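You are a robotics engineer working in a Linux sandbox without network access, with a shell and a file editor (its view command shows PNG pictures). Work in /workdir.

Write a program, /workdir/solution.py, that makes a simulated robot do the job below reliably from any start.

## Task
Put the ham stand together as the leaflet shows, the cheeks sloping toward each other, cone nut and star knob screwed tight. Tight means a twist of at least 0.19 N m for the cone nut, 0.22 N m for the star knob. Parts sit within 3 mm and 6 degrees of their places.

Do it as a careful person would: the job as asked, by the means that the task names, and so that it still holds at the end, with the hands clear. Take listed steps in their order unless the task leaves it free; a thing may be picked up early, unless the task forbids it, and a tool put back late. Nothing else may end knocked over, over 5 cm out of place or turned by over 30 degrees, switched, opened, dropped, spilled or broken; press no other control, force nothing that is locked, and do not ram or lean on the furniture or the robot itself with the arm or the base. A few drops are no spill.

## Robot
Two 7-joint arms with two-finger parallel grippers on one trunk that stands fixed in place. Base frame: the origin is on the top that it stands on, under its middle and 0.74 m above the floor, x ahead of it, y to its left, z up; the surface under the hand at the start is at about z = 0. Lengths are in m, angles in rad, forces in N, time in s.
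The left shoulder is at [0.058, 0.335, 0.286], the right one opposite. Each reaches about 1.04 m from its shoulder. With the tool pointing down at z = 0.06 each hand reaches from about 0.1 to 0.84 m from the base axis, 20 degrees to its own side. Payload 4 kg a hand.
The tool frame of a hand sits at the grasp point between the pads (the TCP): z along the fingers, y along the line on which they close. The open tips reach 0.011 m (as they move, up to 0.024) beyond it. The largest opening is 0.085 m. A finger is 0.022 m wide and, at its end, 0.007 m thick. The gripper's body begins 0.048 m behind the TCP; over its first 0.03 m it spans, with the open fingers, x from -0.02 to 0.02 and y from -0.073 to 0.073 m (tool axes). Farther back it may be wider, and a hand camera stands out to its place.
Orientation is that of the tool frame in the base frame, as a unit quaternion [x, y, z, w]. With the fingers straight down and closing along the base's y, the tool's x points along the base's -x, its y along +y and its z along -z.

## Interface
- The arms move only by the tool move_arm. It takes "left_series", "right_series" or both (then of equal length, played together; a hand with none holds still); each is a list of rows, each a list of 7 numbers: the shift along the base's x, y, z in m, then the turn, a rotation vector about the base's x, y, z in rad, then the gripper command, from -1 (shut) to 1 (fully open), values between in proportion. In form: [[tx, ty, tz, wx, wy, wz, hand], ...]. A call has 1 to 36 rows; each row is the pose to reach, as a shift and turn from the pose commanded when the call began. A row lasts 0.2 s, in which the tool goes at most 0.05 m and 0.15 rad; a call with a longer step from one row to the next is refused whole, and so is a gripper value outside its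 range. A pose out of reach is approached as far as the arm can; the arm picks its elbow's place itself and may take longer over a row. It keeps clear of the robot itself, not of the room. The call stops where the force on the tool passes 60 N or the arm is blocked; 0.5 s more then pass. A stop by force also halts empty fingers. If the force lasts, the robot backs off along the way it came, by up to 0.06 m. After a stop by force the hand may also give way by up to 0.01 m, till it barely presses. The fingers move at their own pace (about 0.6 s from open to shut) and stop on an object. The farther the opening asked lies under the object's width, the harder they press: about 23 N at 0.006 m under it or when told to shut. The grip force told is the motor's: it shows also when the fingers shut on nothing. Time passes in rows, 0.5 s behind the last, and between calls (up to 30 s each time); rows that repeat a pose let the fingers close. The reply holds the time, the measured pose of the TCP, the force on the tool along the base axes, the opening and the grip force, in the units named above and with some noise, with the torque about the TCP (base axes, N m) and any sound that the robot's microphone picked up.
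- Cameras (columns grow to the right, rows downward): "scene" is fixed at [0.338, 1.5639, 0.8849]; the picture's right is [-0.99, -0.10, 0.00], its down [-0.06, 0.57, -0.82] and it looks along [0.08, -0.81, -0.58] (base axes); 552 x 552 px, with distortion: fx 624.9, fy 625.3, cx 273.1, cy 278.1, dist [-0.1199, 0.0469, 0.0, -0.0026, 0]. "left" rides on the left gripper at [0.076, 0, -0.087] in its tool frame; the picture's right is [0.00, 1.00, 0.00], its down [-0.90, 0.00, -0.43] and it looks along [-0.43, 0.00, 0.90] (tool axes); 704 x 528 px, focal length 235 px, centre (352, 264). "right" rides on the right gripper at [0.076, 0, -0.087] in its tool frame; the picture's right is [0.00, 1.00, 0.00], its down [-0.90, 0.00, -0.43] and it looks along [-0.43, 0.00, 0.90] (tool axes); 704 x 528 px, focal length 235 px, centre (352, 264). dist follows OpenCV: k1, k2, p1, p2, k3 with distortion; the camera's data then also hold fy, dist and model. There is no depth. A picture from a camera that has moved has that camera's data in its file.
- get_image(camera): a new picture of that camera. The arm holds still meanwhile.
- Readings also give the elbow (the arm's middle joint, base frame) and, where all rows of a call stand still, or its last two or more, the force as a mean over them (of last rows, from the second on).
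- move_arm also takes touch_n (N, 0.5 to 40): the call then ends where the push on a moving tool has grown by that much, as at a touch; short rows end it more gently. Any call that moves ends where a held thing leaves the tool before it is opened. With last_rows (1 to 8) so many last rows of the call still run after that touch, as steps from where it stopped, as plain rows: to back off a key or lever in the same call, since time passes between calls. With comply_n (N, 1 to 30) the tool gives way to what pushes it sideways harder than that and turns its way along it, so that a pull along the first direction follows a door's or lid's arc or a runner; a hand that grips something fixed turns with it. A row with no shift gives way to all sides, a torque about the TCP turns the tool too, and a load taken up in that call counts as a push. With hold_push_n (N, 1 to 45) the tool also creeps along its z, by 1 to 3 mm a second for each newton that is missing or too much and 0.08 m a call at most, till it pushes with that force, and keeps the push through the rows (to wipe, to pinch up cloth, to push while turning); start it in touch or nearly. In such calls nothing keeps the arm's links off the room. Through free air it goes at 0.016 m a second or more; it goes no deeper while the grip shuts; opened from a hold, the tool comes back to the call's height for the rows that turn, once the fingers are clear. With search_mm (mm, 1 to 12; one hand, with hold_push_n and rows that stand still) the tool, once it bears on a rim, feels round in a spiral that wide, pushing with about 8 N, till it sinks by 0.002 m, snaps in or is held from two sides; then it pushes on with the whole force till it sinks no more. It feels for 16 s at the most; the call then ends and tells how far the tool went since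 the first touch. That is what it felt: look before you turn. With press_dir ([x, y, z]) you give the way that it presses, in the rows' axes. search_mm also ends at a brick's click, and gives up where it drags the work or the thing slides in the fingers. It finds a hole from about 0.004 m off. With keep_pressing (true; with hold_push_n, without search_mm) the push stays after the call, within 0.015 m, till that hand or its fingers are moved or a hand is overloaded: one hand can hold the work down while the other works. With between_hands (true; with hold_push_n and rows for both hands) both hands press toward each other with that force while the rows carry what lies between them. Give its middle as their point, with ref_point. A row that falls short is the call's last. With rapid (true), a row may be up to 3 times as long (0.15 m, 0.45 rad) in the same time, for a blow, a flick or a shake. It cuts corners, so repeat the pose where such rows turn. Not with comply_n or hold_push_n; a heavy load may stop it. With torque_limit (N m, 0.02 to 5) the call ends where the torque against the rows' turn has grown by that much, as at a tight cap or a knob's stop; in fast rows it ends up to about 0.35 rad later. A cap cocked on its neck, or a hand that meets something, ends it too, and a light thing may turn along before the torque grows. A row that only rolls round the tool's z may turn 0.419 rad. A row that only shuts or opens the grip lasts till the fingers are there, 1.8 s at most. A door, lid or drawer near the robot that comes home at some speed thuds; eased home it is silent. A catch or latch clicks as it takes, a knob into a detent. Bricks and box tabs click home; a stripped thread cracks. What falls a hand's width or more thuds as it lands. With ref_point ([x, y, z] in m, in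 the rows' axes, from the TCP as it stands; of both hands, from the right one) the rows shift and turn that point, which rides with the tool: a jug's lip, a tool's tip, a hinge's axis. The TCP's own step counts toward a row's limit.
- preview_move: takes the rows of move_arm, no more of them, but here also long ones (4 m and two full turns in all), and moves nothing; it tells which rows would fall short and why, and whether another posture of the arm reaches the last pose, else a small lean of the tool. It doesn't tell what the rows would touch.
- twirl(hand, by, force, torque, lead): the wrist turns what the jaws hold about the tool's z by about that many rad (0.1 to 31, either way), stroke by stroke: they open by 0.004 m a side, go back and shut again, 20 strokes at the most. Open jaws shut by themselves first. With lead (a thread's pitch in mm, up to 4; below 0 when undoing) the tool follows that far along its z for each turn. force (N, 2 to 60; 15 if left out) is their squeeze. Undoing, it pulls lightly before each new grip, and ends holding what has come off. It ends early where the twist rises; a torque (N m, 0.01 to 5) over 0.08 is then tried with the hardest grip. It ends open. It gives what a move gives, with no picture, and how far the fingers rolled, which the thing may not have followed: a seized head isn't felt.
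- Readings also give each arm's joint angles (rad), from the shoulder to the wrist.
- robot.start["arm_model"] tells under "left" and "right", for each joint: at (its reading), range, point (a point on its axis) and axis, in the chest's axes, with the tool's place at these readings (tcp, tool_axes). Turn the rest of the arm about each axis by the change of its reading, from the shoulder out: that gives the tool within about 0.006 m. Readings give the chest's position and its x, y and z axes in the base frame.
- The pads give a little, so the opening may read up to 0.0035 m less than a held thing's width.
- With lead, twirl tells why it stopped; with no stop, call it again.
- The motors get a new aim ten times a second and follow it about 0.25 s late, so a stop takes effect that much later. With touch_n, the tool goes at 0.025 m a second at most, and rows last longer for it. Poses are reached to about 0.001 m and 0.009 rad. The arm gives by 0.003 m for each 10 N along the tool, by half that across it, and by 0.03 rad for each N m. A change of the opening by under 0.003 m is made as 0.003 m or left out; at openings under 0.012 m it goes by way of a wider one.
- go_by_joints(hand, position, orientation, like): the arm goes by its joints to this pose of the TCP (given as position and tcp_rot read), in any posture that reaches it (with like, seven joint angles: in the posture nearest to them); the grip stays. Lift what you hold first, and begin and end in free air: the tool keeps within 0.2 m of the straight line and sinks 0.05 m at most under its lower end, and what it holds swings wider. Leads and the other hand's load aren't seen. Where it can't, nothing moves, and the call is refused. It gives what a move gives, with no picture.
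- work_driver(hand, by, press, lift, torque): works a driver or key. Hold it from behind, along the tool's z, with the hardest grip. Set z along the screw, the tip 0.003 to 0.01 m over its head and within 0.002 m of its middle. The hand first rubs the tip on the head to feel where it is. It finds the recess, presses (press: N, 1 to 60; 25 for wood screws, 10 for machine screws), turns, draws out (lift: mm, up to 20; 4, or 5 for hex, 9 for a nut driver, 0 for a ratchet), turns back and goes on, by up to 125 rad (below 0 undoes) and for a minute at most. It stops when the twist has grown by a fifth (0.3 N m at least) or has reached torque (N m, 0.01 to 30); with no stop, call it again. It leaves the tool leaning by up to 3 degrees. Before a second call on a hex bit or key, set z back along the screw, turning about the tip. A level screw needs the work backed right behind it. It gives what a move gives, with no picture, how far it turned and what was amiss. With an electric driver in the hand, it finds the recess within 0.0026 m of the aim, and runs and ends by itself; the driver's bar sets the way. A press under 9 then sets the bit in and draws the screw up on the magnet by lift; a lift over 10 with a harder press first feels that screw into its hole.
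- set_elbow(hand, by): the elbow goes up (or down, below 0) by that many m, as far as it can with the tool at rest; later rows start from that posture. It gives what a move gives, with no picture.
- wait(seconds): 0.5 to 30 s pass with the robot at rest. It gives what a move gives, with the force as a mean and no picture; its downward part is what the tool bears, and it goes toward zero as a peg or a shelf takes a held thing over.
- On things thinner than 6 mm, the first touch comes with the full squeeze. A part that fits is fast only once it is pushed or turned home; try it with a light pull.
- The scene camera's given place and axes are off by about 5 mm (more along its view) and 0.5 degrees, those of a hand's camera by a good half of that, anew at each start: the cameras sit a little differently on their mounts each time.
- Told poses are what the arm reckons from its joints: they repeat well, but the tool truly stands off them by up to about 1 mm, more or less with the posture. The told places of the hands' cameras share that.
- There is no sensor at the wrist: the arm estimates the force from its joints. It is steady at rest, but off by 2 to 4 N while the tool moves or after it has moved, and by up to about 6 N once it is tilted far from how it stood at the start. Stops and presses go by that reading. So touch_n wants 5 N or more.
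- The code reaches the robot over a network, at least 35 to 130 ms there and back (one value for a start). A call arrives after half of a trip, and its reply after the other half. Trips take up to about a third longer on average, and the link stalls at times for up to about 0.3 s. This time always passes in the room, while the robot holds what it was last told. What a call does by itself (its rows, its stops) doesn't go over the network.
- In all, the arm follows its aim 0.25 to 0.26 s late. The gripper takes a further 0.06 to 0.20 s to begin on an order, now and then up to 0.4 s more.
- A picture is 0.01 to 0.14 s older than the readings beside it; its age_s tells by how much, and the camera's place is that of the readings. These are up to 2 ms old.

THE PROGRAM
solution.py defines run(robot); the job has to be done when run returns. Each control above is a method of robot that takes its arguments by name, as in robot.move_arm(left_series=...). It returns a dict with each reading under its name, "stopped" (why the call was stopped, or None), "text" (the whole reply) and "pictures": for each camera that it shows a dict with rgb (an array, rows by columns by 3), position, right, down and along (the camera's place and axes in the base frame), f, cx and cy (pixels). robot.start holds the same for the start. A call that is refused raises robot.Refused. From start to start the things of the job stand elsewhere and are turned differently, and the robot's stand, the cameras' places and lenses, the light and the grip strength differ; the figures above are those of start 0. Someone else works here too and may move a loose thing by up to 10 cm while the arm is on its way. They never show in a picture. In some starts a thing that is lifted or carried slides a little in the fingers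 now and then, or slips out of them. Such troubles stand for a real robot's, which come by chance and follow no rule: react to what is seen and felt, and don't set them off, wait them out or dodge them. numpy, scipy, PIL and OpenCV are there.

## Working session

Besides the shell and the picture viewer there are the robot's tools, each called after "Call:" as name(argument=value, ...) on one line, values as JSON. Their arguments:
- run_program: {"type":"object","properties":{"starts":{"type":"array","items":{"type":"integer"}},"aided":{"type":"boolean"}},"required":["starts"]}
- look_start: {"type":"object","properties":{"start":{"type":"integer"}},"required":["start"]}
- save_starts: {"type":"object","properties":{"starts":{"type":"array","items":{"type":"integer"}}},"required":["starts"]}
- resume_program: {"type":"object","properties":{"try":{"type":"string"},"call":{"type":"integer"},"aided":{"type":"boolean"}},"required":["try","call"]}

Start 0 reads:
clock: 0.0
left_position: [0.4493, 0.6034, 0.2484]
left_tcp_rot: [0.0, 1.0, 0.0, 0.0]
left_wrist_force: [0.0, 0.0, 0.0]
left_wrist_torque: [0.0, 0.0, 0.0]
left_gripper_width: 0.0851
left_grasp_force: 0.1
left_joint angles: [-0.424, 0.447, 0.291, 1.485, -0.133, 1.229, -2.409]
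left_elbow: [0.2251, 0.411, 0.6641]
right_position: [0.3763, 0.0073, 0.3528]
right_tcp_rot: [0.0, 1.0, 0.0, 0.0]
right_wrist_force: [0.0, 0.0, 0.0]
right_wrist_torque: [0.0, 0.0, 0.0]
right_gripper_width: 0.0851
right_grasp_force: 0.1
right_joint angles: [0.822, 0.36, 0.014, 1.265, -0.005, 1.515, 2.33]
right_elbow: [0.165, -0.2252, 0.6799]
chest position: [-0.0, -0.0001, 0.286]
chest axes: [[1.0, 0.0, 0.0], [0.0, 1.0, 0.0], [0.0, 0.0, 1.0]]
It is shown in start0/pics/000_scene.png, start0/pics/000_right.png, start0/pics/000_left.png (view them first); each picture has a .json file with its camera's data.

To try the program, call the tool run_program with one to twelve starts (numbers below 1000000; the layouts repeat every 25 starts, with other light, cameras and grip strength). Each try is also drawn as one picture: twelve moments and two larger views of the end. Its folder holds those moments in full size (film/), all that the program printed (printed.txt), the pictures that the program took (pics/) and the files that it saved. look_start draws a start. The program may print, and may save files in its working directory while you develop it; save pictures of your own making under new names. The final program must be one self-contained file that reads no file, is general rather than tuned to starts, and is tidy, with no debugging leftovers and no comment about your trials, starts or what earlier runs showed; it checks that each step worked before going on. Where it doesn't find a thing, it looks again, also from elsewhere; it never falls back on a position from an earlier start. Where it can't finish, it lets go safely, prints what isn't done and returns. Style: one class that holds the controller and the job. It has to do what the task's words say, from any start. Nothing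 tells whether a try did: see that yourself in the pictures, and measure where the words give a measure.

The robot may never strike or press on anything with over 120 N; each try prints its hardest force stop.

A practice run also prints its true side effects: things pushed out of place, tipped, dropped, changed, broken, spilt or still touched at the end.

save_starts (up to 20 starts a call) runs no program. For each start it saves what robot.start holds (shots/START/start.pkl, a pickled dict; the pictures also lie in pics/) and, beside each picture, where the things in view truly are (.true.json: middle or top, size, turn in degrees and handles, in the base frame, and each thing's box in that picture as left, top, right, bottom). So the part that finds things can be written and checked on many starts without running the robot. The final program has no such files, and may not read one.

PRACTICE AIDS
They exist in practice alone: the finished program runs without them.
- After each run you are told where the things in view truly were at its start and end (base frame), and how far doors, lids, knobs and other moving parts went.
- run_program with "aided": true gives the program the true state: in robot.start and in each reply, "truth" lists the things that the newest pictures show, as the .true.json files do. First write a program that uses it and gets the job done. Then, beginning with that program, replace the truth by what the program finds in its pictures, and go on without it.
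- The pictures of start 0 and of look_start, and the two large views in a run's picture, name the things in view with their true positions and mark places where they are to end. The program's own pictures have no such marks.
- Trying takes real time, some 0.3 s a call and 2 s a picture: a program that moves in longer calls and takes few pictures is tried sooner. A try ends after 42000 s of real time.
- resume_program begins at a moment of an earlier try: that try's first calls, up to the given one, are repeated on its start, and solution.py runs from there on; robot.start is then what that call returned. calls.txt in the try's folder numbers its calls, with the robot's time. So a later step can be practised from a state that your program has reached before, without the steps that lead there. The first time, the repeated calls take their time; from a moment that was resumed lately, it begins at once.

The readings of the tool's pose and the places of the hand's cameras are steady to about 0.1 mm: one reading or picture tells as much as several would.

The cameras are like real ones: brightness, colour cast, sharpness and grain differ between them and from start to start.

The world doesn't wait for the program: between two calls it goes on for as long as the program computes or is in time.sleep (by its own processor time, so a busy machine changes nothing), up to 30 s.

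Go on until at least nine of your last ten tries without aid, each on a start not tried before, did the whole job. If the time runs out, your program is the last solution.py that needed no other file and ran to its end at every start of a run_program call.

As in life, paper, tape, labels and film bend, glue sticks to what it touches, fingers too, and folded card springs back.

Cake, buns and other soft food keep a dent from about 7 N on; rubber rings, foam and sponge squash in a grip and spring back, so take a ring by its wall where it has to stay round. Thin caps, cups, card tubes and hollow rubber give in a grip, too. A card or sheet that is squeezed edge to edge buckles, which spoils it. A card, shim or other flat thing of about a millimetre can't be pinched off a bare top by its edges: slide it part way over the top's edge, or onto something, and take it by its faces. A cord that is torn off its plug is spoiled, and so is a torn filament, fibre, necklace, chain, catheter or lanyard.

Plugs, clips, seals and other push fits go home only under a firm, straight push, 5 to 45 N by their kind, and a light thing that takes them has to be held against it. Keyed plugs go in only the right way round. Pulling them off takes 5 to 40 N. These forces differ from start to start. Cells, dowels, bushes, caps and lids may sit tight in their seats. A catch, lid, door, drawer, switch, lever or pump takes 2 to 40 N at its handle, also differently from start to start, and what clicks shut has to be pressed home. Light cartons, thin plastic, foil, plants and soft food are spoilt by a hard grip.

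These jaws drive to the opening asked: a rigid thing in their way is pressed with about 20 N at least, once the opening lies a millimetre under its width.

```bash
cd /workdir; ls -laR . | head -50; cat start0/pics/*.json
```

```text
.:
total 16
drwxr-xr-x  4 agent agent 4096 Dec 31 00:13 .
drwxr-xr-x 22 root  root  4096 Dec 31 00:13 ..
drwxr-xr-x  2 agent agent 4096 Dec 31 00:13 pics
drwxr-xr-x  3 agent agent 4096 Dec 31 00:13 start0

./pics:
total 8
drwxr-xr-x 2 agent agent 4096 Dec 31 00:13 .
drwxr-xr-x 4 agent agent 4096 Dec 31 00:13 ..

./start0:
total 12
drwxr-xr-x 3 agent agent 4096 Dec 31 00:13 .
drwxr-xr-x 4 agent agent 4096 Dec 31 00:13 ..
drwxr-xr-x 2 agent agent 4096 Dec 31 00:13 pics

./start0/pics:
total 1596
drwxr-xr-x 2 agent agent   4096 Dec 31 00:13 .
drwxr-xr-x 3 agent agent   4096 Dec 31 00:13 ..
-rw-r--r-- 1 agent agent    194 Jan  1  1970 000_left.json
-rw-r--r-- 1 agent agent 623037 Jan  1  1970 000_left.png
-rw-r--r-- 1 agent agent    195 Jan  1  1970 000_right.json
-rw-r--r-- 1 agent agent 533076 Jan  1  1970 000_right.png
-rw-r--r-- 1 agent agent    274 Jan  1  1970 000_scene.json
-rw-r--r-- 1 agent agent 449838 Jan  1  1970 000_scene.png
{"position": [0.373, 0.6028, 0.3358], "right": [0.0004, 1.0, 0.0014], "down": [0.9038, -0.0011, 0.4279], "along": [0.4279, 0.0011, -0.9038], "f": 234.8, "cx": 352.0, "cy": 264.0, "age_s": 0.032}{"position": [0.3002, 0.0082, 0.4384], "right": [0.0009, 1.0, 0.0022], "down": [0.9037, -0.0017, 0.4281], "along": [0.4281, 0.0017, -0.9037], "f": 234.8, "cx": 352.0, "cy": 264.0, "age_s": 0.048}{"position": [0.338, 1.5639, 0.8849], "right": [-0.9948, -0.1021, 0.0], "down": [-0.0587, 0.5724, -0.8179], "along": [0.0835, -0.8136, -0.5754], "f": 624.9, "cx": 273.1, "cy": 278.1, "fy": 625.3, "dist": [-0.1199, 0.0469, 0.0, -0.0026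, 0], "model": "radial", "age_s": 0.047}
```

View /workdir/start0/pics/000_scene.png

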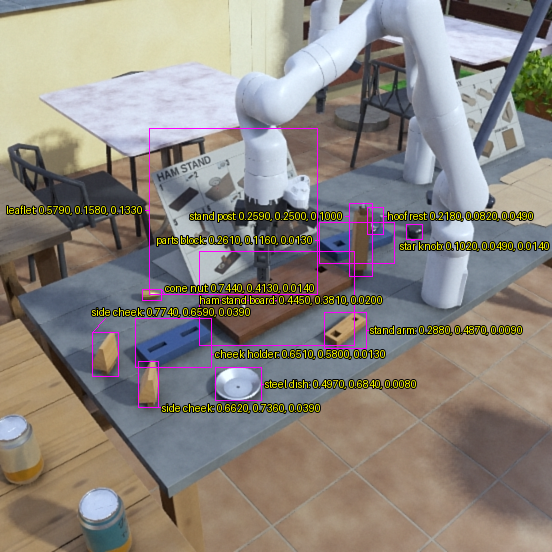

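View /workdir/start0/pics/000_right.png

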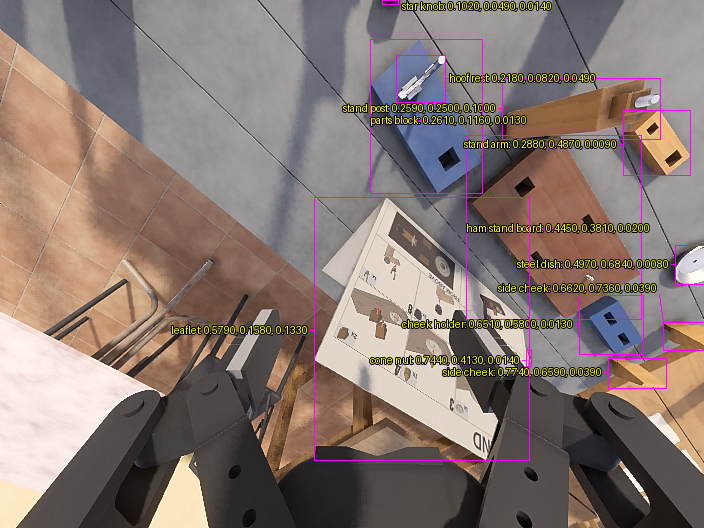

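View /workdir/start0/pics/000_left.png

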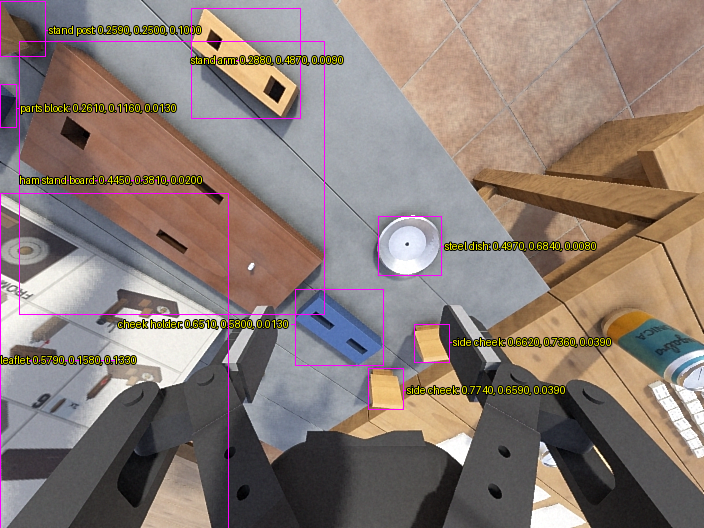

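Call:
save_starts(starts=[0,1,2,3,4,5,6,7,8,9,10,11,12])

```text
shots/0: start.pkl, pics/000_scene.true.json, pics/000_right.true.json, pics/000_left.true.json
shots/1: start.pkl, pics/000_scene.true.json, pics/000_right.true.json, pics/000_left.true.json
shots/2: start.pkl, pics/000_scene.true.json, pics/000_right.true.json, pics/000_left.true.json
shots/3: start.pkl, pics/000_scene.true.json, pics/000_right.true.json, pics/000_left.true.json
shots/4: start.pkl, pics/000_scene.true.json, pics/000_right.true.json, pics/000_left.true.json
shots/5: start.pkl, pics/000_scene.true.json, pics/000_right.true.json, pics/000_left.true.json
shots/6: start.pkl, pics/000_scene.true.json, pics/000_right.true.json, pics/000_left.true.json
shots/7: start.pkl, pics/000_scene.true.json, pics/000_right.true.json, pics/000_left.true.json
shots/8: start.pkl, pics/000_scene.true.json, pics/000_right.true.json, pics/000_left.true.json
shots/9: start.pkl, pics/000_scene.true.json, pics/000_right.true.json, pics/000_left.true.json
shots/10: start.pkl, pics/000_scene.true.json, pics/000_right.true.json, pics/000_left.true.json
shots/11: start.pkl, pics/000_scene.true.json, pics/000_right.true.json, pics/000_left.true.json
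shots/12: start.pkl, pics/000_scene.true.json, pics/000_right.true.json, pics/000_left.true.json
```

```bash
cd /workdir; nproc; free -g; python3 -V; python3 -c "import cv2,scipy,numpy;print(cv2.__version__,scipy.__version__,numpy.__version__)"; pip list 2>/dev/null | head -80; which gcc g++
```

```text
2
               total        used        free      shared  buff/cache   available
Mem:               3           0           3           0           0           3
Swap:              0           0           0
Python 3.13.15
4.12.0 1.16.1 2.3.5which: no gcc in (/usr/local/sbin:/usr/local/bin:/usr/sbin:/usr/bin:/sbin:/bin)
which: no g++ in (/usr/local/sbin:/usr/local/bin:/usr/sbin:/usr/bin:/sbin:/bin)
```

Call:
save_starts(starts=[13,14,15,16,17,18,19,20,21,22,23,24])

```text
shots/13: start.pkl, pics/000_scene.true.json, pics/000_right.true.json, pics/000_left.true.json
shots/14: start.pkl, pics/000_scene.true.json, pics/000_right.true.json, pics/000_left.true.json
shots/15: start.pkl, pics/000_scene.true.json, pics/000_right.true.json, pics/000_left.true.json
shots/16: start.pkl, pics/000_scene.true.json, pics/000_right.true.json, pics/000_left.true.json
shots/17: start.pkl, pics/000_scene.true.json, pics/000_right.true.json, pics/000_left.true.json
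shots/18: start.pkl, pics/000_scene.true.json, pics/000_right.true.json, pics/000_left.true.json
shots/19: start.pkl, pics/000_scene.true.json, pics/000_right.true.json, pics/000_left.true.json
shots/20: start.pkl, pics/000_scene.true.json, pics/000_right.true.json, pics/000_left.true.json
shots/21: start.pkl, pics/000_scene.true.json, pics/000_right.true.json, pics/000_left.true.json
shots/22: start.pkl, pics/000_scene.true.json, pics/000_right.true.json, pics/000_left.true.json
shots/23: start.pkl, pics/000_scene.true.json, pics/000_right.true.json, pics/000_left.true.json
shots/24: start.pkl, pics/000_scene.true.json, pics/000_right.true.json, pics/000_left.true.json
```

```bash
cd /workdir; ls -R shots/0; cat shots/0/pics/000_scene.true.json; echo; python3 -c "
import pickle
d=pickle.load(open('shots/0/start.pkl','rb'))
for k,v in d.items():
    if k=='pictures':
        for c,p in v.items(): print(c,{a:(b if a!='rgb' else b.shape) for a,b in p.items()})
    else: print(k,v)
"; ls /usr/local/lib/python3.13/site-packages 2>/dev/null
```

```text
shots/0:
pics
start.pkl

shots/0/pics:
000_left.json
000_left.png
000_left.true.json
000_right.json
000_right.png
000_right.true.json
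000_scene.json
000_scene.png
000_scene.true.json
{"time_s": 0.0, "things": [{"name": "ham stand board", "centre": [0.445, 0.381, 0.02], "size": [0.35, 0.15, 0.04], "yaw": -134.0, "tilt": 0, "foot_top_z": [0.0, 0.04], "box": [199, 251, 354, 345]}, {"name": "stand post", "centre": [0.259, 0.25, 0.1], "size": [0.036, 0.036, 0.2], "yaw": -168.0, "tilt": 0, "foot_top_z": [0.0, 0.2], "box": [349, 203, 372, 276]}, {"name": "stand arm", "centre": [0.288, 0.487, 0.009], "size": [0.106, 0.036, 0.018], "yaw": 53.0, "tilt": 0, "foot_top_z": [0.0, 0.018], "box": [324, 312, 366, 348]}, {"name": "hoof rest", "centre": [0.218, 0.082, 0.049], "size": [0.018, 0.062, 0.078], "yaw": -142.0, "tilt": 0, "foot_top_z": [0.01, 0.088], "box": [367, 207, 383, 234]}, {"name": "side cheek", "centre": [0.774, 0.659, 0.039], "size": [0.052, 0.032, 0.078], "yaw": 82.0, "tilt": 0, "foot_top_z": [0.0, 0.078], "box": [92, 332, 118, 376]}, {"name": "side cheek", "centre": [0.662, 0.736, 0.039], "size": [0.052, 0.032, 0.078], "yaw": 99.0, "tilt": 0, "foot_top_z": [0.0, 0.078], "box": [138, 361, 158, 407]}, {"name": "steel dish", "centre": [0.497, 0.684, 0.008], "size": [0.092, 0.092, 0.016], "yaw": 43.0, "tilt": 0, "foot_top_z": [0.0, 0.016], "box": [215, 367, 261, 400]}, {"name": "cone nut", "centre": [0.744, 0.413, 0.014], "size": [0.027, 0.027, 0.04], "yaw": -173.0, "tilt": 90, "foot_top_z": [0.0, 0.027], "box": [142, 289, 161, 300]}, {"name": "star knob", "centre": [0.102, 0.049, 0.014], "size": [0.042, 0.042, 0.028], "yaw": 161.0, "tilt": 0, "foot_top_z": [0.0, 0.028], "box": [406, 224, 422, 239]}, {"name": "cheek holder", "centre": [0.651, 0.58, 0.013], "size": [0.15, 0.06, 0.026], "yaw": -135.0, "tilt": 0, "foot_top_z": [0.0, 0.026], "box": [135, 318, 211, 367]}, {"name": "leaflet", "centre": [0.579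, 0.158, 0.133], "size": [0.42, 0.193, 0.265], "yaw": -130.0, "tilt": 0, "foot_top_z": [0.0, 0.265], "box": [149, 128, 317, 294]}, {"name": "parts block", "centre": [0.261, 0.116, 0.013], "size": [0.19, 0.08, 0.026], "yaw": -142.0, "tilt": 0, "foot_top_z": [0.0, 0.026], "box": [319, 222, 394, 263]}]}
stopped None
text clock: 0.0
left_position: [0.4493, 0.6034, 0.2484]
left_tcp_rot: [0.0, 1.0, 0.0, 0.0]
left_wrist_force: [0.0, 0.0, 0.0]
left_wrist_torque: [0.0, 0.0, 0.0]
left_gripper_width: 0.0851
left_grasp_force: 0.1
left_joint angles: [-0.424, 0.447, 0.291, 1.485, -0.133, 1.229, -2.409]
left_elbow: [0.2251, 0.411, 0.6641]
right_position: [0.3763, 0.0073, 0.3528]
right_tcp_rot: [0.0, 1.0, 0.0, 0.0]
right_wrist_force: [0.0, 0.0, 0.0]
right_wrist_torque: [0.0, 0.0, 0.0]
right_gripper_width: 0.0851
right_grasp_force: 0.1
right_joint angles: [0.822, 0.36, 0.014, 1.265, -0.005, 1.515, 2.33]
right_elbow: [0.165, -0.2252, 0.6799]
chest position: [-0.0, -0.0001, 0.286]
chest axes: [[1.0, 0.0, 0.0], [0.0, 1.0, 0.0], [0.0, 0.0, 1.0]]
clock 0.0
left_position [0.4493, 0.6034, 0.2484]
left_tcp_rot [0.0, 1.0, 0.0, 0.0]
left_wrist_force [0.0, 0.0, 0.0]
left_wrist_torque [0.0, 0.0, 0.0]
left_gripper_width 0.0851
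left_grasp_force 0.1
left_joint angles [-0.424, 0.447, 0.291, 1.485, -0.133, 1.229, -2.409]
left_elbow [0.2251, 0.411, 0.6641]
right_position [0.3763, 0.0073, 0.3528]
right_tcp_rot [0.0, 1.0, 0.0, 0.0]
right_wrist_force [0.0, 0.0, 0.0]
right_wrist_torque [0.0, 0.0, 0.0]
right_gripper_width 0.0851
right_grasp_force 0.1
right_joint angles [0.822, 0.36, 0.014, 1.265, -0.005, 1.515, 2.33]
right_elbow [0.165, -0.2252, 0.6799]
chest position [-0.0, -0.0001, 0.286]
chest axes [[1.0, 0.0, 0.0], [0.0, 1.0, 0.0], [0.0, 0.0, 1.0]]
scene {'position': array([0.338 , 1.5639, 0.8849]), 'right': array([-0.9948, -0.1021,  0.    ]), 'down': array([-0.0587,  0.5724, -0.8179]), 'along': array([ 0.0835, -0.8136, -0.5754]), 'f': 624.9, 'cx': 273.1, 'cy': 278.1, 'fy': 625.3, 'dist': array([-0.1199,  0.0469,  0.    , -0.0026,  0.    ]), 'model': 'radial', 'age_s': 0.047, 'rgb': (552, 552, 3)}
right {'position': array([0.3002, 0.0082, 0.4384]), 'right': array([9.0e-04, 1.0e+00, 2.2e-03]), 'down': array([ 0.9037, -0.0017,  0.4281]), 'along': array([ 0.4281,  0.0017, -0.9037]), 'f': 234.8, 'cx': 352.0, 'cy': 264.0, 'age_s': 0.048, 'rgb': (528, 704, 3)}
left {'position': array([0.373 , 0.6028, 0.3358]), 'right': array([4.0e-04, 1.0e+00, 1.4e-03]), 'down': array([ 0.9038, -0.0011,  0.4279]), 'along': array([ 0.4279,  0.0011, -0.9038]), 'f': 234.8, 'cx': 352.0, 'cy': 264.0, 'age_s': 0.032, 'rgb': (528, 704, 3)}
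arm_model {'left': {'at': [-0.42446, 0.44715, 0.29077, 1.48493, -0.13177, 1.22924, -2.40873], 'range': [[-3.05433, 3.05433], [-2.19911, 2.19911], [-3.05433, 3.05433], [0.03491, 2.53073], [-3.05433, 3.05433], [-2.04204, 2.04204], [-3.05433, 3.05433]], 'point': [[0.06, 0.33, -0.1283], [0.0578, 0.3349, 0.0], [0.1381, 0.3782, 0.1897], [0.225, 0.4107, 0.3786], [0.375, 0.5371, 0.3079], [0.4493, 0.6037, 0.2724], [0.4494, 0.6036, 0.1049]], 'axis': [[0.0, 0.0, -1.0], [-0.4118, 0.9113, 0.0], [0.3941, 0.1781, 0.9016], [-0.63, 0.7666, 0.124], [0.7005, 0.6299, -0.3355], [-0.6686, 0.7436, 0.0001], [-0.0005, -0.0003, -1.0]], 'slides': [False, False, False, False, False, False, False], 'tcp': [0.4493, 0.6035, -0.0371], 'tool_axes': [[-1.0, 0.0005, 0.0005], [0.0005, 1.0, -0.0003], [-0.0005, -0.0003, -1.0]]}, 'right': {'at': [0.82275, 0.36006, 0.01326, 1.26554, -0.00541, 1.51582, 2.33089], 'range': [[-3.05433, 3.05433], [-2.19911, 2.19911], [-3.05433, 3.05433], [0.03491, 2.53073], [-3.05433, 3.05433], [-2.04204, 2.04204], [-3.05433, 3.05433]], 'point': [[0.06, -0.33, -0.1283], [0.0639, -0.3337, 0.0], [0.119, -0.2837, 0.1969], [0.1648, -0.2249, 0.3938], [0.3037, -0.0698, 0.3824], [0.3765, 0.0069, 0.3766], [0.3764, 0.0071, 0.2091]], 'axis': [[0.0, 0.0, 1.0], [-0.733, 0.6803, 0.0], [-0.2397, -0.2582, -0.9359], [-0.7244, 0.6894, -0.0047], [-0.6885, -0.7232, 0.0547], [-0.7242, 0.6896, 0.0007], [0.0003, -0.0007, 1.0]], 'slides': [False, False, False, False, False, False, False], 'tcp': [0.3763, 0.0072, 0.0671], 'tool_axes': [[-1.0, 0.0009, 0.0003], [0.0009, 1.0, 0.0007], [-0.0003, 0.0007, -1.0]]}}
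```

```bash
cd /workdir; mkdir -p dev v; cat > dev/mont.py <<'E'
import sys,cv2,numpy as np
def mont(ims,cols,w=None):
    if w: ims=[cv2.resize(i,(w,int(i.shape[0]*w/i.shape[1])),interpolation=cv2.INTER_AREA) for i in ims]
    h=max(i.shape[0] for i in ims);W=max(i.shape[1] for i in ims)
    rows=(len(ims)+cols-1)//cols
    o=np.zeros((rows*h,cols*W,3),np.uint8)
    for k,i in enumerate(ims):
        o[k//cols*h:k//cols*h+i.shape[0],k%cols*W:k%cols*W+i.shape[1]]=i
    return o
if __name__=='__main__':
    out=sys.argv[1];cols=int(sys.argv[2]);w=int(sys.argv[3])
    ims=[]
    for f in sys.argv[4:]:
        i=cv2.imread(f); 
        if w: i=cv2.resize(i,(w,int(i.shape[0]*w/i.shape[1])),interpolation=cv2.INTER_AREA if w<i.shape[1] else cv2.INTER_CUBIC)
        cv2.putText(i,f[-28:],(3,14),0,0.45,(0,255,255),1); ims.append(i)
    cv2.imwrite(out,mont(ims,cols))
E
python3 dev/mont.py v/a.png 3 0 shots/{0,1,2,3,4,5}/pics/000_scene.png
python3 - <<'E'
import json,pickle,numpy as np
for s in range(25):
    T={}
    for c in ['scene','left','right']:
        for t in json.load(open(f'shots/{s}/pics/000_{c}.true.json'))['things']:
            T[(t['name'],tuple(t['centre']))]=t
    d=pickle.load(open(f'shots/{s}/start.pkl','rb'))
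    print('==',s,d['left_position'],d['right_position'],d['pictures']['scene']['position'],d['chest position'])
    if s<6:
      for t in T.values(): print('  ',t['name'],t['centre'],t['size'],t['yaw'],t['tilt'],t['foot_top_z'],{k:v for k,v in t.items() if k not in('name','centre','size','yaw','tilt','foot_top_z','box')})
E
```

```text
== 0 [0.4493, 0.6034, 0.2484] [0.3763, 0.0073, 0.3528] [0.338  1.5639 0.8849] [-0.0, -0.0001, 0.286]
   ham stand board [0.445, 0.381, 0.02] [0.35, 0.15, 0.04] -134.0 0 [0.0, 0.04] {}
   stand post [0.259, 0.25, 0.1] [0.036, 0.036, 0.2] -168.0 0 [0.0, 0.2] {}
   stand arm [0.288, 0.487, 0.009] [0.106, 0.036, 0.018] 53.0 0 [0.0, 0.018] {}
   hoof rest [0.218, 0.082, 0.049] [0.018, 0.062, 0.078] -142.0 0 [0.01, 0.088] {}
   side cheek [0.774, 0.659, 0.039] [0.052, 0.032, 0.078] 82.0 0 [0.0, 0.078] {}
   side cheek [0.662, 0.736, 0.039] [0.052, 0.032, 0.078] 99.0 0 [0.0, 0.078] {}
   steel dish [0.497, 0.684, 0.008] [0.092, 0.092, 0.016] 43.0 0 [0.0, 0.016] {}
   cone nut [0.744, 0.413, 0.014] [0.027, 0.027, 0.04] -173.0 90 [0.0, 0.027] {}
   star knob [0.102, 0.049, 0.014] [0.042, 0.042, 0.028] 161.0 0 [0.0, 0.028] {}
   cheek holder [0.651, 0.58, 0.013] [0.15, 0.06, 0.026] -135.0 0 [0.0, 0.026] {}
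   leaflet [0.579, 0.158, 0.133] [0.42, 0.193, 0.265] -130.0 0 [0.0, 0.265] {}
   parts block [0.261, 0.116, 0.013] [0.19, 0.08, 0.026] -142.0 0 [0.0, 0.026] {}
== 1 [0.4524, -0.0824, 0.2573] [0.4485, -0.5613, 0.3382] [ 1.4008 -0.5993  0.9906] [-0.0001, 0.0, 0.2858]
   ham stand board [0.467, -0.291, 0.02] [0.35, 0.15, 0.04] -120.0 0 [0.0, 0.04] {}
   stand post [0.167, 0.024, 0.1] [0.036, 0.036, 0.2] 59.0 0 [0.0, 0.2] {}
   stand arm [0.256, 0.018, 0.009] [0.106, 0.036, 0.018] -124.0 0 [0.0, 0.018] {}
   hoof rest [0.203, -0.137, 0.049] [0.018, 0.062, 0.078] 128.0 0 [0.01, 0.088] {}
   side cheek [0.665, -0.436, 0.039] [0.052, 0.032, 0.078] 72.0 0 [0.0, 0.078] {}
   side cheek [0.73, -0.344, 0.039] [0.052, 0.032, 0.078] 126.0 0 [0.0, 0.078] {}
   steel dish [0.741, -0.51, 0.008] [0.092, 0.092, 0.016] -159.0 0 [0.0, 0.016] {}
   cone nut [0.488, -0.552, 0.014] [0.027, 0.027, 0.04] 103.0 90 [0.0, 0.027] {}
   star knob [0.136, -0.229, 0.014] [0.042, 0.042, 0.028] -33.0 0 [0.0, 0.028] {}
   leaflet [0.275, -0.58, 0.133] [0.42, 0.193, 0.265] 129.0 0 [0.0, 0.265] {}
   parts block [0.237, -0.18, 0.013] [0.19, 0.08, 0.026] 128.0 0 [0.0, 0.026] {}
   cheek holder [0.686, -0.615, 0.013] [0.15, 0.06, 0.026] 135.0 0 [0.0, 0.026] {}
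== 2 [0.5431, -0.0217, 0.2848] [0.4654, -0.4095, 0.3499] [ 1.1077 -0.3192  0.9724] [0.0001, -0.0001, 0.2858]
   ham stand board [0.502, -0.166, 0.02] [0.35, 0.15, 0.04] 135.0 0 [0.0, 0.04] {}
   stand post [0.205, 0.057, 0.1] [0.036, 0.036, 0.2] -97.0 0 [0.0, 0.2] {}
   stand arm [0.276, -0.033, 0.009] [0.106, 0.036, 0.018] 77.0 0 [0.0, 0.018] {}
   hoof rest [0.146, -0.098, 0.049] [0.018, 0.062, 0.078] 146.0 0 [0.01, 0.088] {}
   side cheek [0.843, -0.503, 0.039] [0.052, 0.032, 0.078] 132.0 0 [0.0, 0.078] {}
   side cheek [0.426, -0.329, 0.039] [0.052, 0.032, 0.078] -81.0 0 [0.0, 0.078] {}
   steel dish [0.658, -0.406, 0.008] [0.092, 0.092, 0.016] 62.0 0 [0.0, 0.016] {}
   cone nut [0.782, -0.544, 0.014] [0.027, 0.027, 0.04] 78.0 90 [0.0, 0.027] {}
   leaflet [0.301, -0.53, 0.133] [0.42, 0.193, 0.265] 133.0 0 [0.0, 0.265] {}
   cheek holder [0.615, -0.545, 0.013] [0.15, 0.06, 0.026] 135.0 0 [0.0, 0.026] {}
== 3 [0.5375, 0.0786, 0.3282] [0.3101, -0.214, 0.2841] [ 1.2051 -0.4303  0.7882] [-0.0001, 0.0, 0.2857]
   ham stand board [0.541, -0.192, 0.02] [0.35, 0.15, 0.04] 136.0 0 [0.0, 0.04] {}
   stand post [0.404, -0.27, 0.1] [0.036, 0.036, 0.2] 144.0 0 [0.0, 0.2] {}
   stand arm [0.409, 0.084, 0.009] [0.106, 0.036, 0.018] -171.0 0 [0.0, 0.018] {}
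   hoof rest [0.236, -0.006, 0.049] [0.018, 0.062, 0.078] 124.0 0 [0.01, 0.088] {}
   side cheek [0.857, -0.311, 0.039] [0.052, 0.032, 0.078] 169.0 0 [0.0, 0.078] {}
   side cheek [0.457, -0.299, 0.039] [0.052, 0.032, 0.078] -127.0 0 [0.0, 0.078] {}
   steel dish [0.743, -0.341, 0.008] [0.092, 0.092, 0.016] 52.0 0 [0.0, 0.016] {}
   cone nut [0.83, -0.458, 0.014] [0.027, 0.027, 0.04] 104.0 90 [0.0, 0.027] {}
   star knob [0.54, -0.006, 0.014] [0.042, 0.042, 0.028] -116.0 0 [0.0, 0.028] {}
   parts block [0.267, -0.052, 0.013] [0.19, 0.08, 0.026] 124.0 0 [0.0, 0.026] {}
   leaflet [0.33, -0.496, 0.133] [0.42, 0.193, 0.265] 134.0 0 [0.0, 0.265] {}
== 4 [0.3757, -0.0198, 0.2548] [0.4226, -0.4604, 0.2851] [ 1.1087 -0.226   0.9176] [0.0001, 0.0, 0.2859]
   ham stand board [0.543, -0.251, 0.02] [0.35, 0.15, 0.04] 143.0 0 [0.0, 0.04] {}
   stand post [0.319, 0.148, 0.1] [0.036, 0.036, 0.2] 98.0 0 [0.0, 0.2] {}
   stand arm [0.263, -0.002, 0.009] [0.106, 0.036, 0.018] 106.0 0 [0.0, 0.018] {}
   hoof rest [0.136, -0.088, 0.049] [0.018, 0.062, 0.078] 147.0 0 [0.01, 0.088] {}
   side cheek [0.504, -0.477, 0.039] [0.052, 0.032, 0.078] 56.0 0 [0.0, 0.078] {}
   side cheek [0.749, -0.48, 0.039] [0.052, 0.032, 0.078] -171.0 0 [0.0, 0.078] {}
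   steel dish [0.845, -0.377, 0.008] [0.092, 0.092, 0.016] -105.0 0 [0.0, 0.016] {}
   cone nut [0.684, -0.436, 0.014] [0.027, 0.027, 0.04] 178.0 90 [0.0, 0.027] {}
   star knob [0.114, 0.017, 0.014] [0.042, 0.042, 0.028] -59.0 0 [0.0, 0.028] {}
   leaflet [0.31, -0.539, 0.133] [0.42, 0.193, 0.265] 139.0 0 [0.0, 0.265] {}
   parts block [0.182, -0.118, 0.013] [0.19, 0.08, 0.026] 147.0 0 [0.0, 0.026] {}
   cheek holder [0.686, -0.545, 0.013] [0.15, 0.06, 0.026] 135.0 0 [0.0, 0.026] {}
== 5 [0.5356, -0.0908, 0.2699] [0.4286, -0.4578, 0.2722] [ 1.3352 -0.262   0.7514] [0.0, -0.0, 0.2856]
   ham stand board [0.635, -0.245, 0.02] [0.35, 0.15, 0.04] 141.0 0 [0.0, 0.04] {}
   stand post [0.464, 0.033, 0.1] [0.036, 0.036, 0.2] -43.0 0 [0.0, 0.2] {}
   stand arm [0.461, -0.373, 0.009] [0.106, 0.036, 0.018] 83.0 0 [0.0, 0.018] {}
   hoof rest [0.193, -0.113, 0.049] [0.018, 0.062, 0.078] 124.0 0 [0.01, 0.088] {}
   side cheek [0.573, -0.43, 0.039] [0.052, 0.032, 0.078] -130.0 0 [0.0, 0.078] {}
   side cheek [0.672, -0.642, 0.039] [0.052, 0.032, 0.078] 130.0 0 [0.0, 0.078] {}
   steel dish [0.892, -0.432, 0.008] [0.092, 0.092, 0.016] -133.0 0 [0.0, 0.016] {}
   cone nut [0.637, -0.545, 0.014] [0.027, 0.027, 0.04] 62.0 90 [0.0, 0.027] {}
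   star knob [0.391, -0.29, 0.014] [0.042, 0.042, 0.028] 38.0 0 [0.0, 0.028] {}
   leaflet [0.344, -0.508, 0.133] [0.42, 0.193, 0.265] 135.0 0 [0.0, 0.265] {}
   parts block [0.224, -0.158, 0.013] [0.19, 0.08, 0.026] 124.0 0 [0.0, 0.026] {}
   cheek holder [0.757, -0.544, 0.013] [0.15, 0.06, 0.026] 135.0 0 [0.0, 0.026] {}
== 6 [0.5417, -0.0374, 0.3083] [0.3984, -0.4886, 0.3214] [ 1.208  -0.2475  0.7476] [-0.0001, -0.0, 0.2857]
== 7 [0.4576, 0.0443, 0.2602] [0.4342, -0.3262, 0.3134] [ 1.2606 -0.376   0.83  ] [0.0, -0.0, 0.2859]
== 8 [0.3754, -0.026, 0.2674] [0.4182, -0.4027, 0.338] [ 1.2589 -0.5587  0.7039] [-0.0001, -0.0001, 0.2859]
== 9 [0.3711, -0.0583, 0.2661] [0.3843, -0.5777, 0.3189] [ 1.0788 -0.3913  0.9524] [0.0, 0.0002, 0.2858]
== 10 [0.5367, -0.083, 0.3102] [0.4293, -0.4569, 0.3147] [ 1.0743 -0.5533  0.9098] [-0.0002, -0.0001, 0.286]
== 11 [0.3764, 0.0006, 0.2787] [0.4739, -0.5898, 0.2506] [ 1.3698 -0.4131  1.2432] [0.0001, 0.0, 0.2856]
== 12 [0.3758, -0.0173, 0.3458] [0.4622, -0.5528, 0.3463] [ 1.3351 -0.4039  0.6266] [0.0, -0.0001, 0.2858]
== 13 [0.376, -0.0033, 0.3451] [0.4345, -0.4514, 0.3416] [ 1.3268 -0.6157  0.6414] [-0.0001, 0.0001, 0.2858]
== 14 [0.3759, -0.0115, 0.254] [0.4498, -0.6032, 0.2628] [ 1.1757 -0.6074  0.8781] [-0.0, -0.0001, 0.2856]
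== 15 [0.5433, -0.0057, 0.3397] [0.4296, -0.5823, 0.2961] [ 1.5491 -0.648   0.9652] [0.0001, -0.0, 0.2858]
== 16 [0.54, 0.0643, 0.3193] [0.4673, -0.2787, 0.2712] [ 1.4298 -0.139   0.6834] [-0.0, -0.0, 0.2858]
== 17 [0.5425, -0.0287, 0.3204] [0.4111, -0.5329, 0.3515] [ 1.2862 -0.4304  0.7893] [0.0001, 0.0001, 0.2858]
== 18 [0.5428, 0.0246, 0.3425] [0.3599, -0.2857, 0.3544] [ 1.1933 -0.3124  0.9729] [0.0001, -0.0002, 0.2856]
== 19 [0.5433, -0.0069, 0.3059] [0.4755, -0.533, 0.2838] [ 1.1994 -0.7302  0.6613] [0.0, -0.0, 0.2858]
== 20 [0.5418, -0.0416, 0.3288] [0.38, -0.4979, 0.3127] [ 1.0192 -0.5635  0.8969] [-0.0001, 0.0001, 0.2858]
== 21 [0.539, -0.0681, 0.3096] [0.4053, -0.5203, 0.3068] [ 1.1284 -0.6297  0.9029] [0.0001, -0.0001, 0.2858]
== 22 [0.3755, -0.0268, 0.3448] [0.4987, -0.3353, 0.2437] [ 1.266  -0.5995  0.7561] [-0.0, 0.0002, 0.2859]
== 23 [0.3735, -0.0478, 0.2463] [0.4459, -0.606, 0.2592] [ 1.383  -0.2516  0.6647] [0.0001, 0.0001, 0.2858]
== 24 [0.3728, 0.4379, 0.3512] [0.3757, 0.0164, 0.2683] [0.2512 1.0152 0.8748] [0.0001, 0.0001, 0.2856]
```

View /workdir/v/a.png

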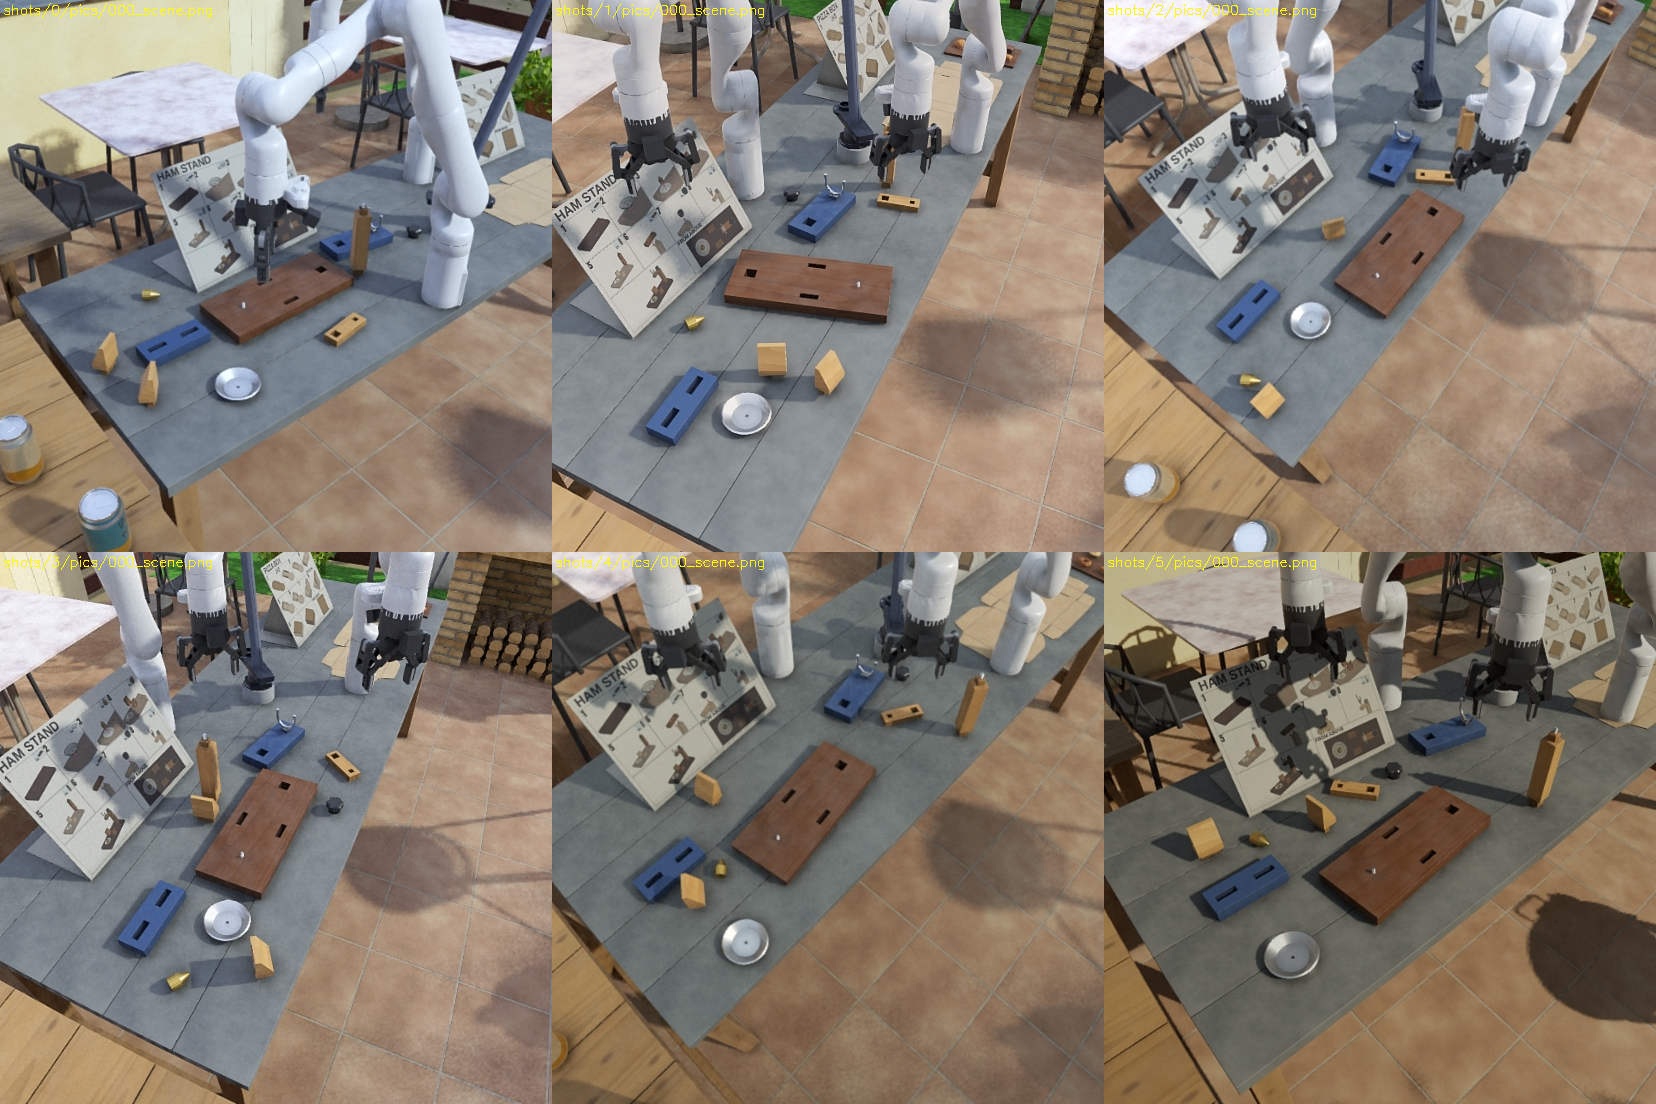

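```bash
cd /workdir; cat > dev/truth.py <<'E'
import json,pickle,numpy as np
def load(s):
    T={}
    for c in ['scene','left','right']:
        for t in json.load(open(f'/workdir/shots/{s}/pics/000_{c}.true.json'))['things']:
            T[(t['name'],tuple(t['centre']))]=t
    return list(T.values()), pickle.load(open(f'/workdir/shots/{s}/start.pkl','rb'))
E
python3 - <<'E'
import sys;sys.path.insert(0,'dev')
from truth import *
import cv2
from mont import mont
ims=[]
col={'ham stand board':(40,60,140),'stand post':(0,120,255),'stand arm':(0,200,255),'hoof rest':(200,200,200),'side cheek':(0,255,0),'steel dish':(255,255,255),'cone nut':(0,255,255),'star knob':(255,0,255),'cheek holder':(255,100,0),'parts block':(255,100,0),'leaflet':(150,150,150)}
for s in range(25):
    T,d=load(s)
    im=np.full((330,480,3),30,np.uint8)
    P=lambda x,y:(int(240-y*280),int(310-x*280))
    for t in T:
        a=np.radians(t['yaw']);R=np.array([[np.cos(a),-np.sin(a)],[np.sin(a),np.cos(a)]])
        sx,sy=t['size'][:2]
        pts=[P(*(np.array(t['centre'][:2])+R@np.array([i*sx/2,j*sy/2]))) for i,j in[(1,1),(1,-1),(-1,-1),(-1,1)]]
        cv2.polylines(im,[np.array(pts)],True,col.get(t['name'],(0,0,255)),1)
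        cv2.line(im,P(*t['centre'][:2]),P(*(np.array(t['centre'][:2])+R@np.array([sx/2,0]))),col.get(t['name'],(0,0,255)),1)
    for y in(.335,-.335): cv2.circle(im,P(.058,y),12,(255,255,255),1);cv2.circle(im,P(.058,y),int(.85*280),(70,70,70),1)
    cv2.putText(im,str(s)+' n=%d'%len(T),(5,15),0,.5,(255,255,255))
    ims.append(im)
    names=[t['name'] for t in T]
    print(s,[n for n in col if n not in names],[ (t['name'],t['tilt'],t['size']) for t in T if (t['tilt']!=0 and t['name']!='cone nut') or (t['name']=='cone nut' and t['tilt']!=90) or t['name'] not in col])
cv2.imwrite('v/a.png',mont(ims[:12],4));cv2.imwrite('v/b.png',mont(ims[12:],4))
S={}
for s in range(25):
    for t in load(s)[0]: S.setdefault(t['name'],set()).add((tuple(t['size']),tuple(t['foot_top_z'])))
print(S)
E
```

```text
0 [] []
1 [] []
2 ['star knob', 'parts block'] []
3 ['cheek holder'] []
4 [] []
5 [] []
6 ['parts block'] []
7 ['cheek holder'] []
8 ['cheek holder'] []
9 [] []
10 [] []
11 [] []
12 [] []
13 [] []
14 [] []
15 ['parts block'] []
16 [] []
17 ['parts block'] []
18 ['cheek holder'] []
19 ['parts block'] []
20 ['parts block'] []
21 [] []
22 [] []
23 [] []
24 [] []
{'ham stand board': {((0.35, 0.15, 0.04), (0.0, 0.04))}, 'stand post': {((0.036, 0.036, 0.2), (0.0, 0.2))}, 'stand arm': {((0.106, 0.036, 0.018), (0.0, 0.018))}, 'hoof rest': {((0.018, 0.062, 0.078), (0.01, 0.088))}, 'side cheek': {((0.052, 0.032, 0.078), (0.0, 0.078))}, 'steel dish': {((0.092, 0.092, 0.016), (0.0, 0.016))}, 'cone nut': {((0.027, 0.027, 0.04), (0.0, 0.027))}, 'star knob': {((0.042, 0.042, 0.028), (0.0, 0.028))}, 'cheek holder': {((0.15, 0.06, 0.026), (0.0, 0.026))}, 'leaflet': {((0.42, 0.193, 0.265), (0.0, 0.265))}, 'parts block': {((0.19, 0.08, 0.026), (0.0, 0.026))}}
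```

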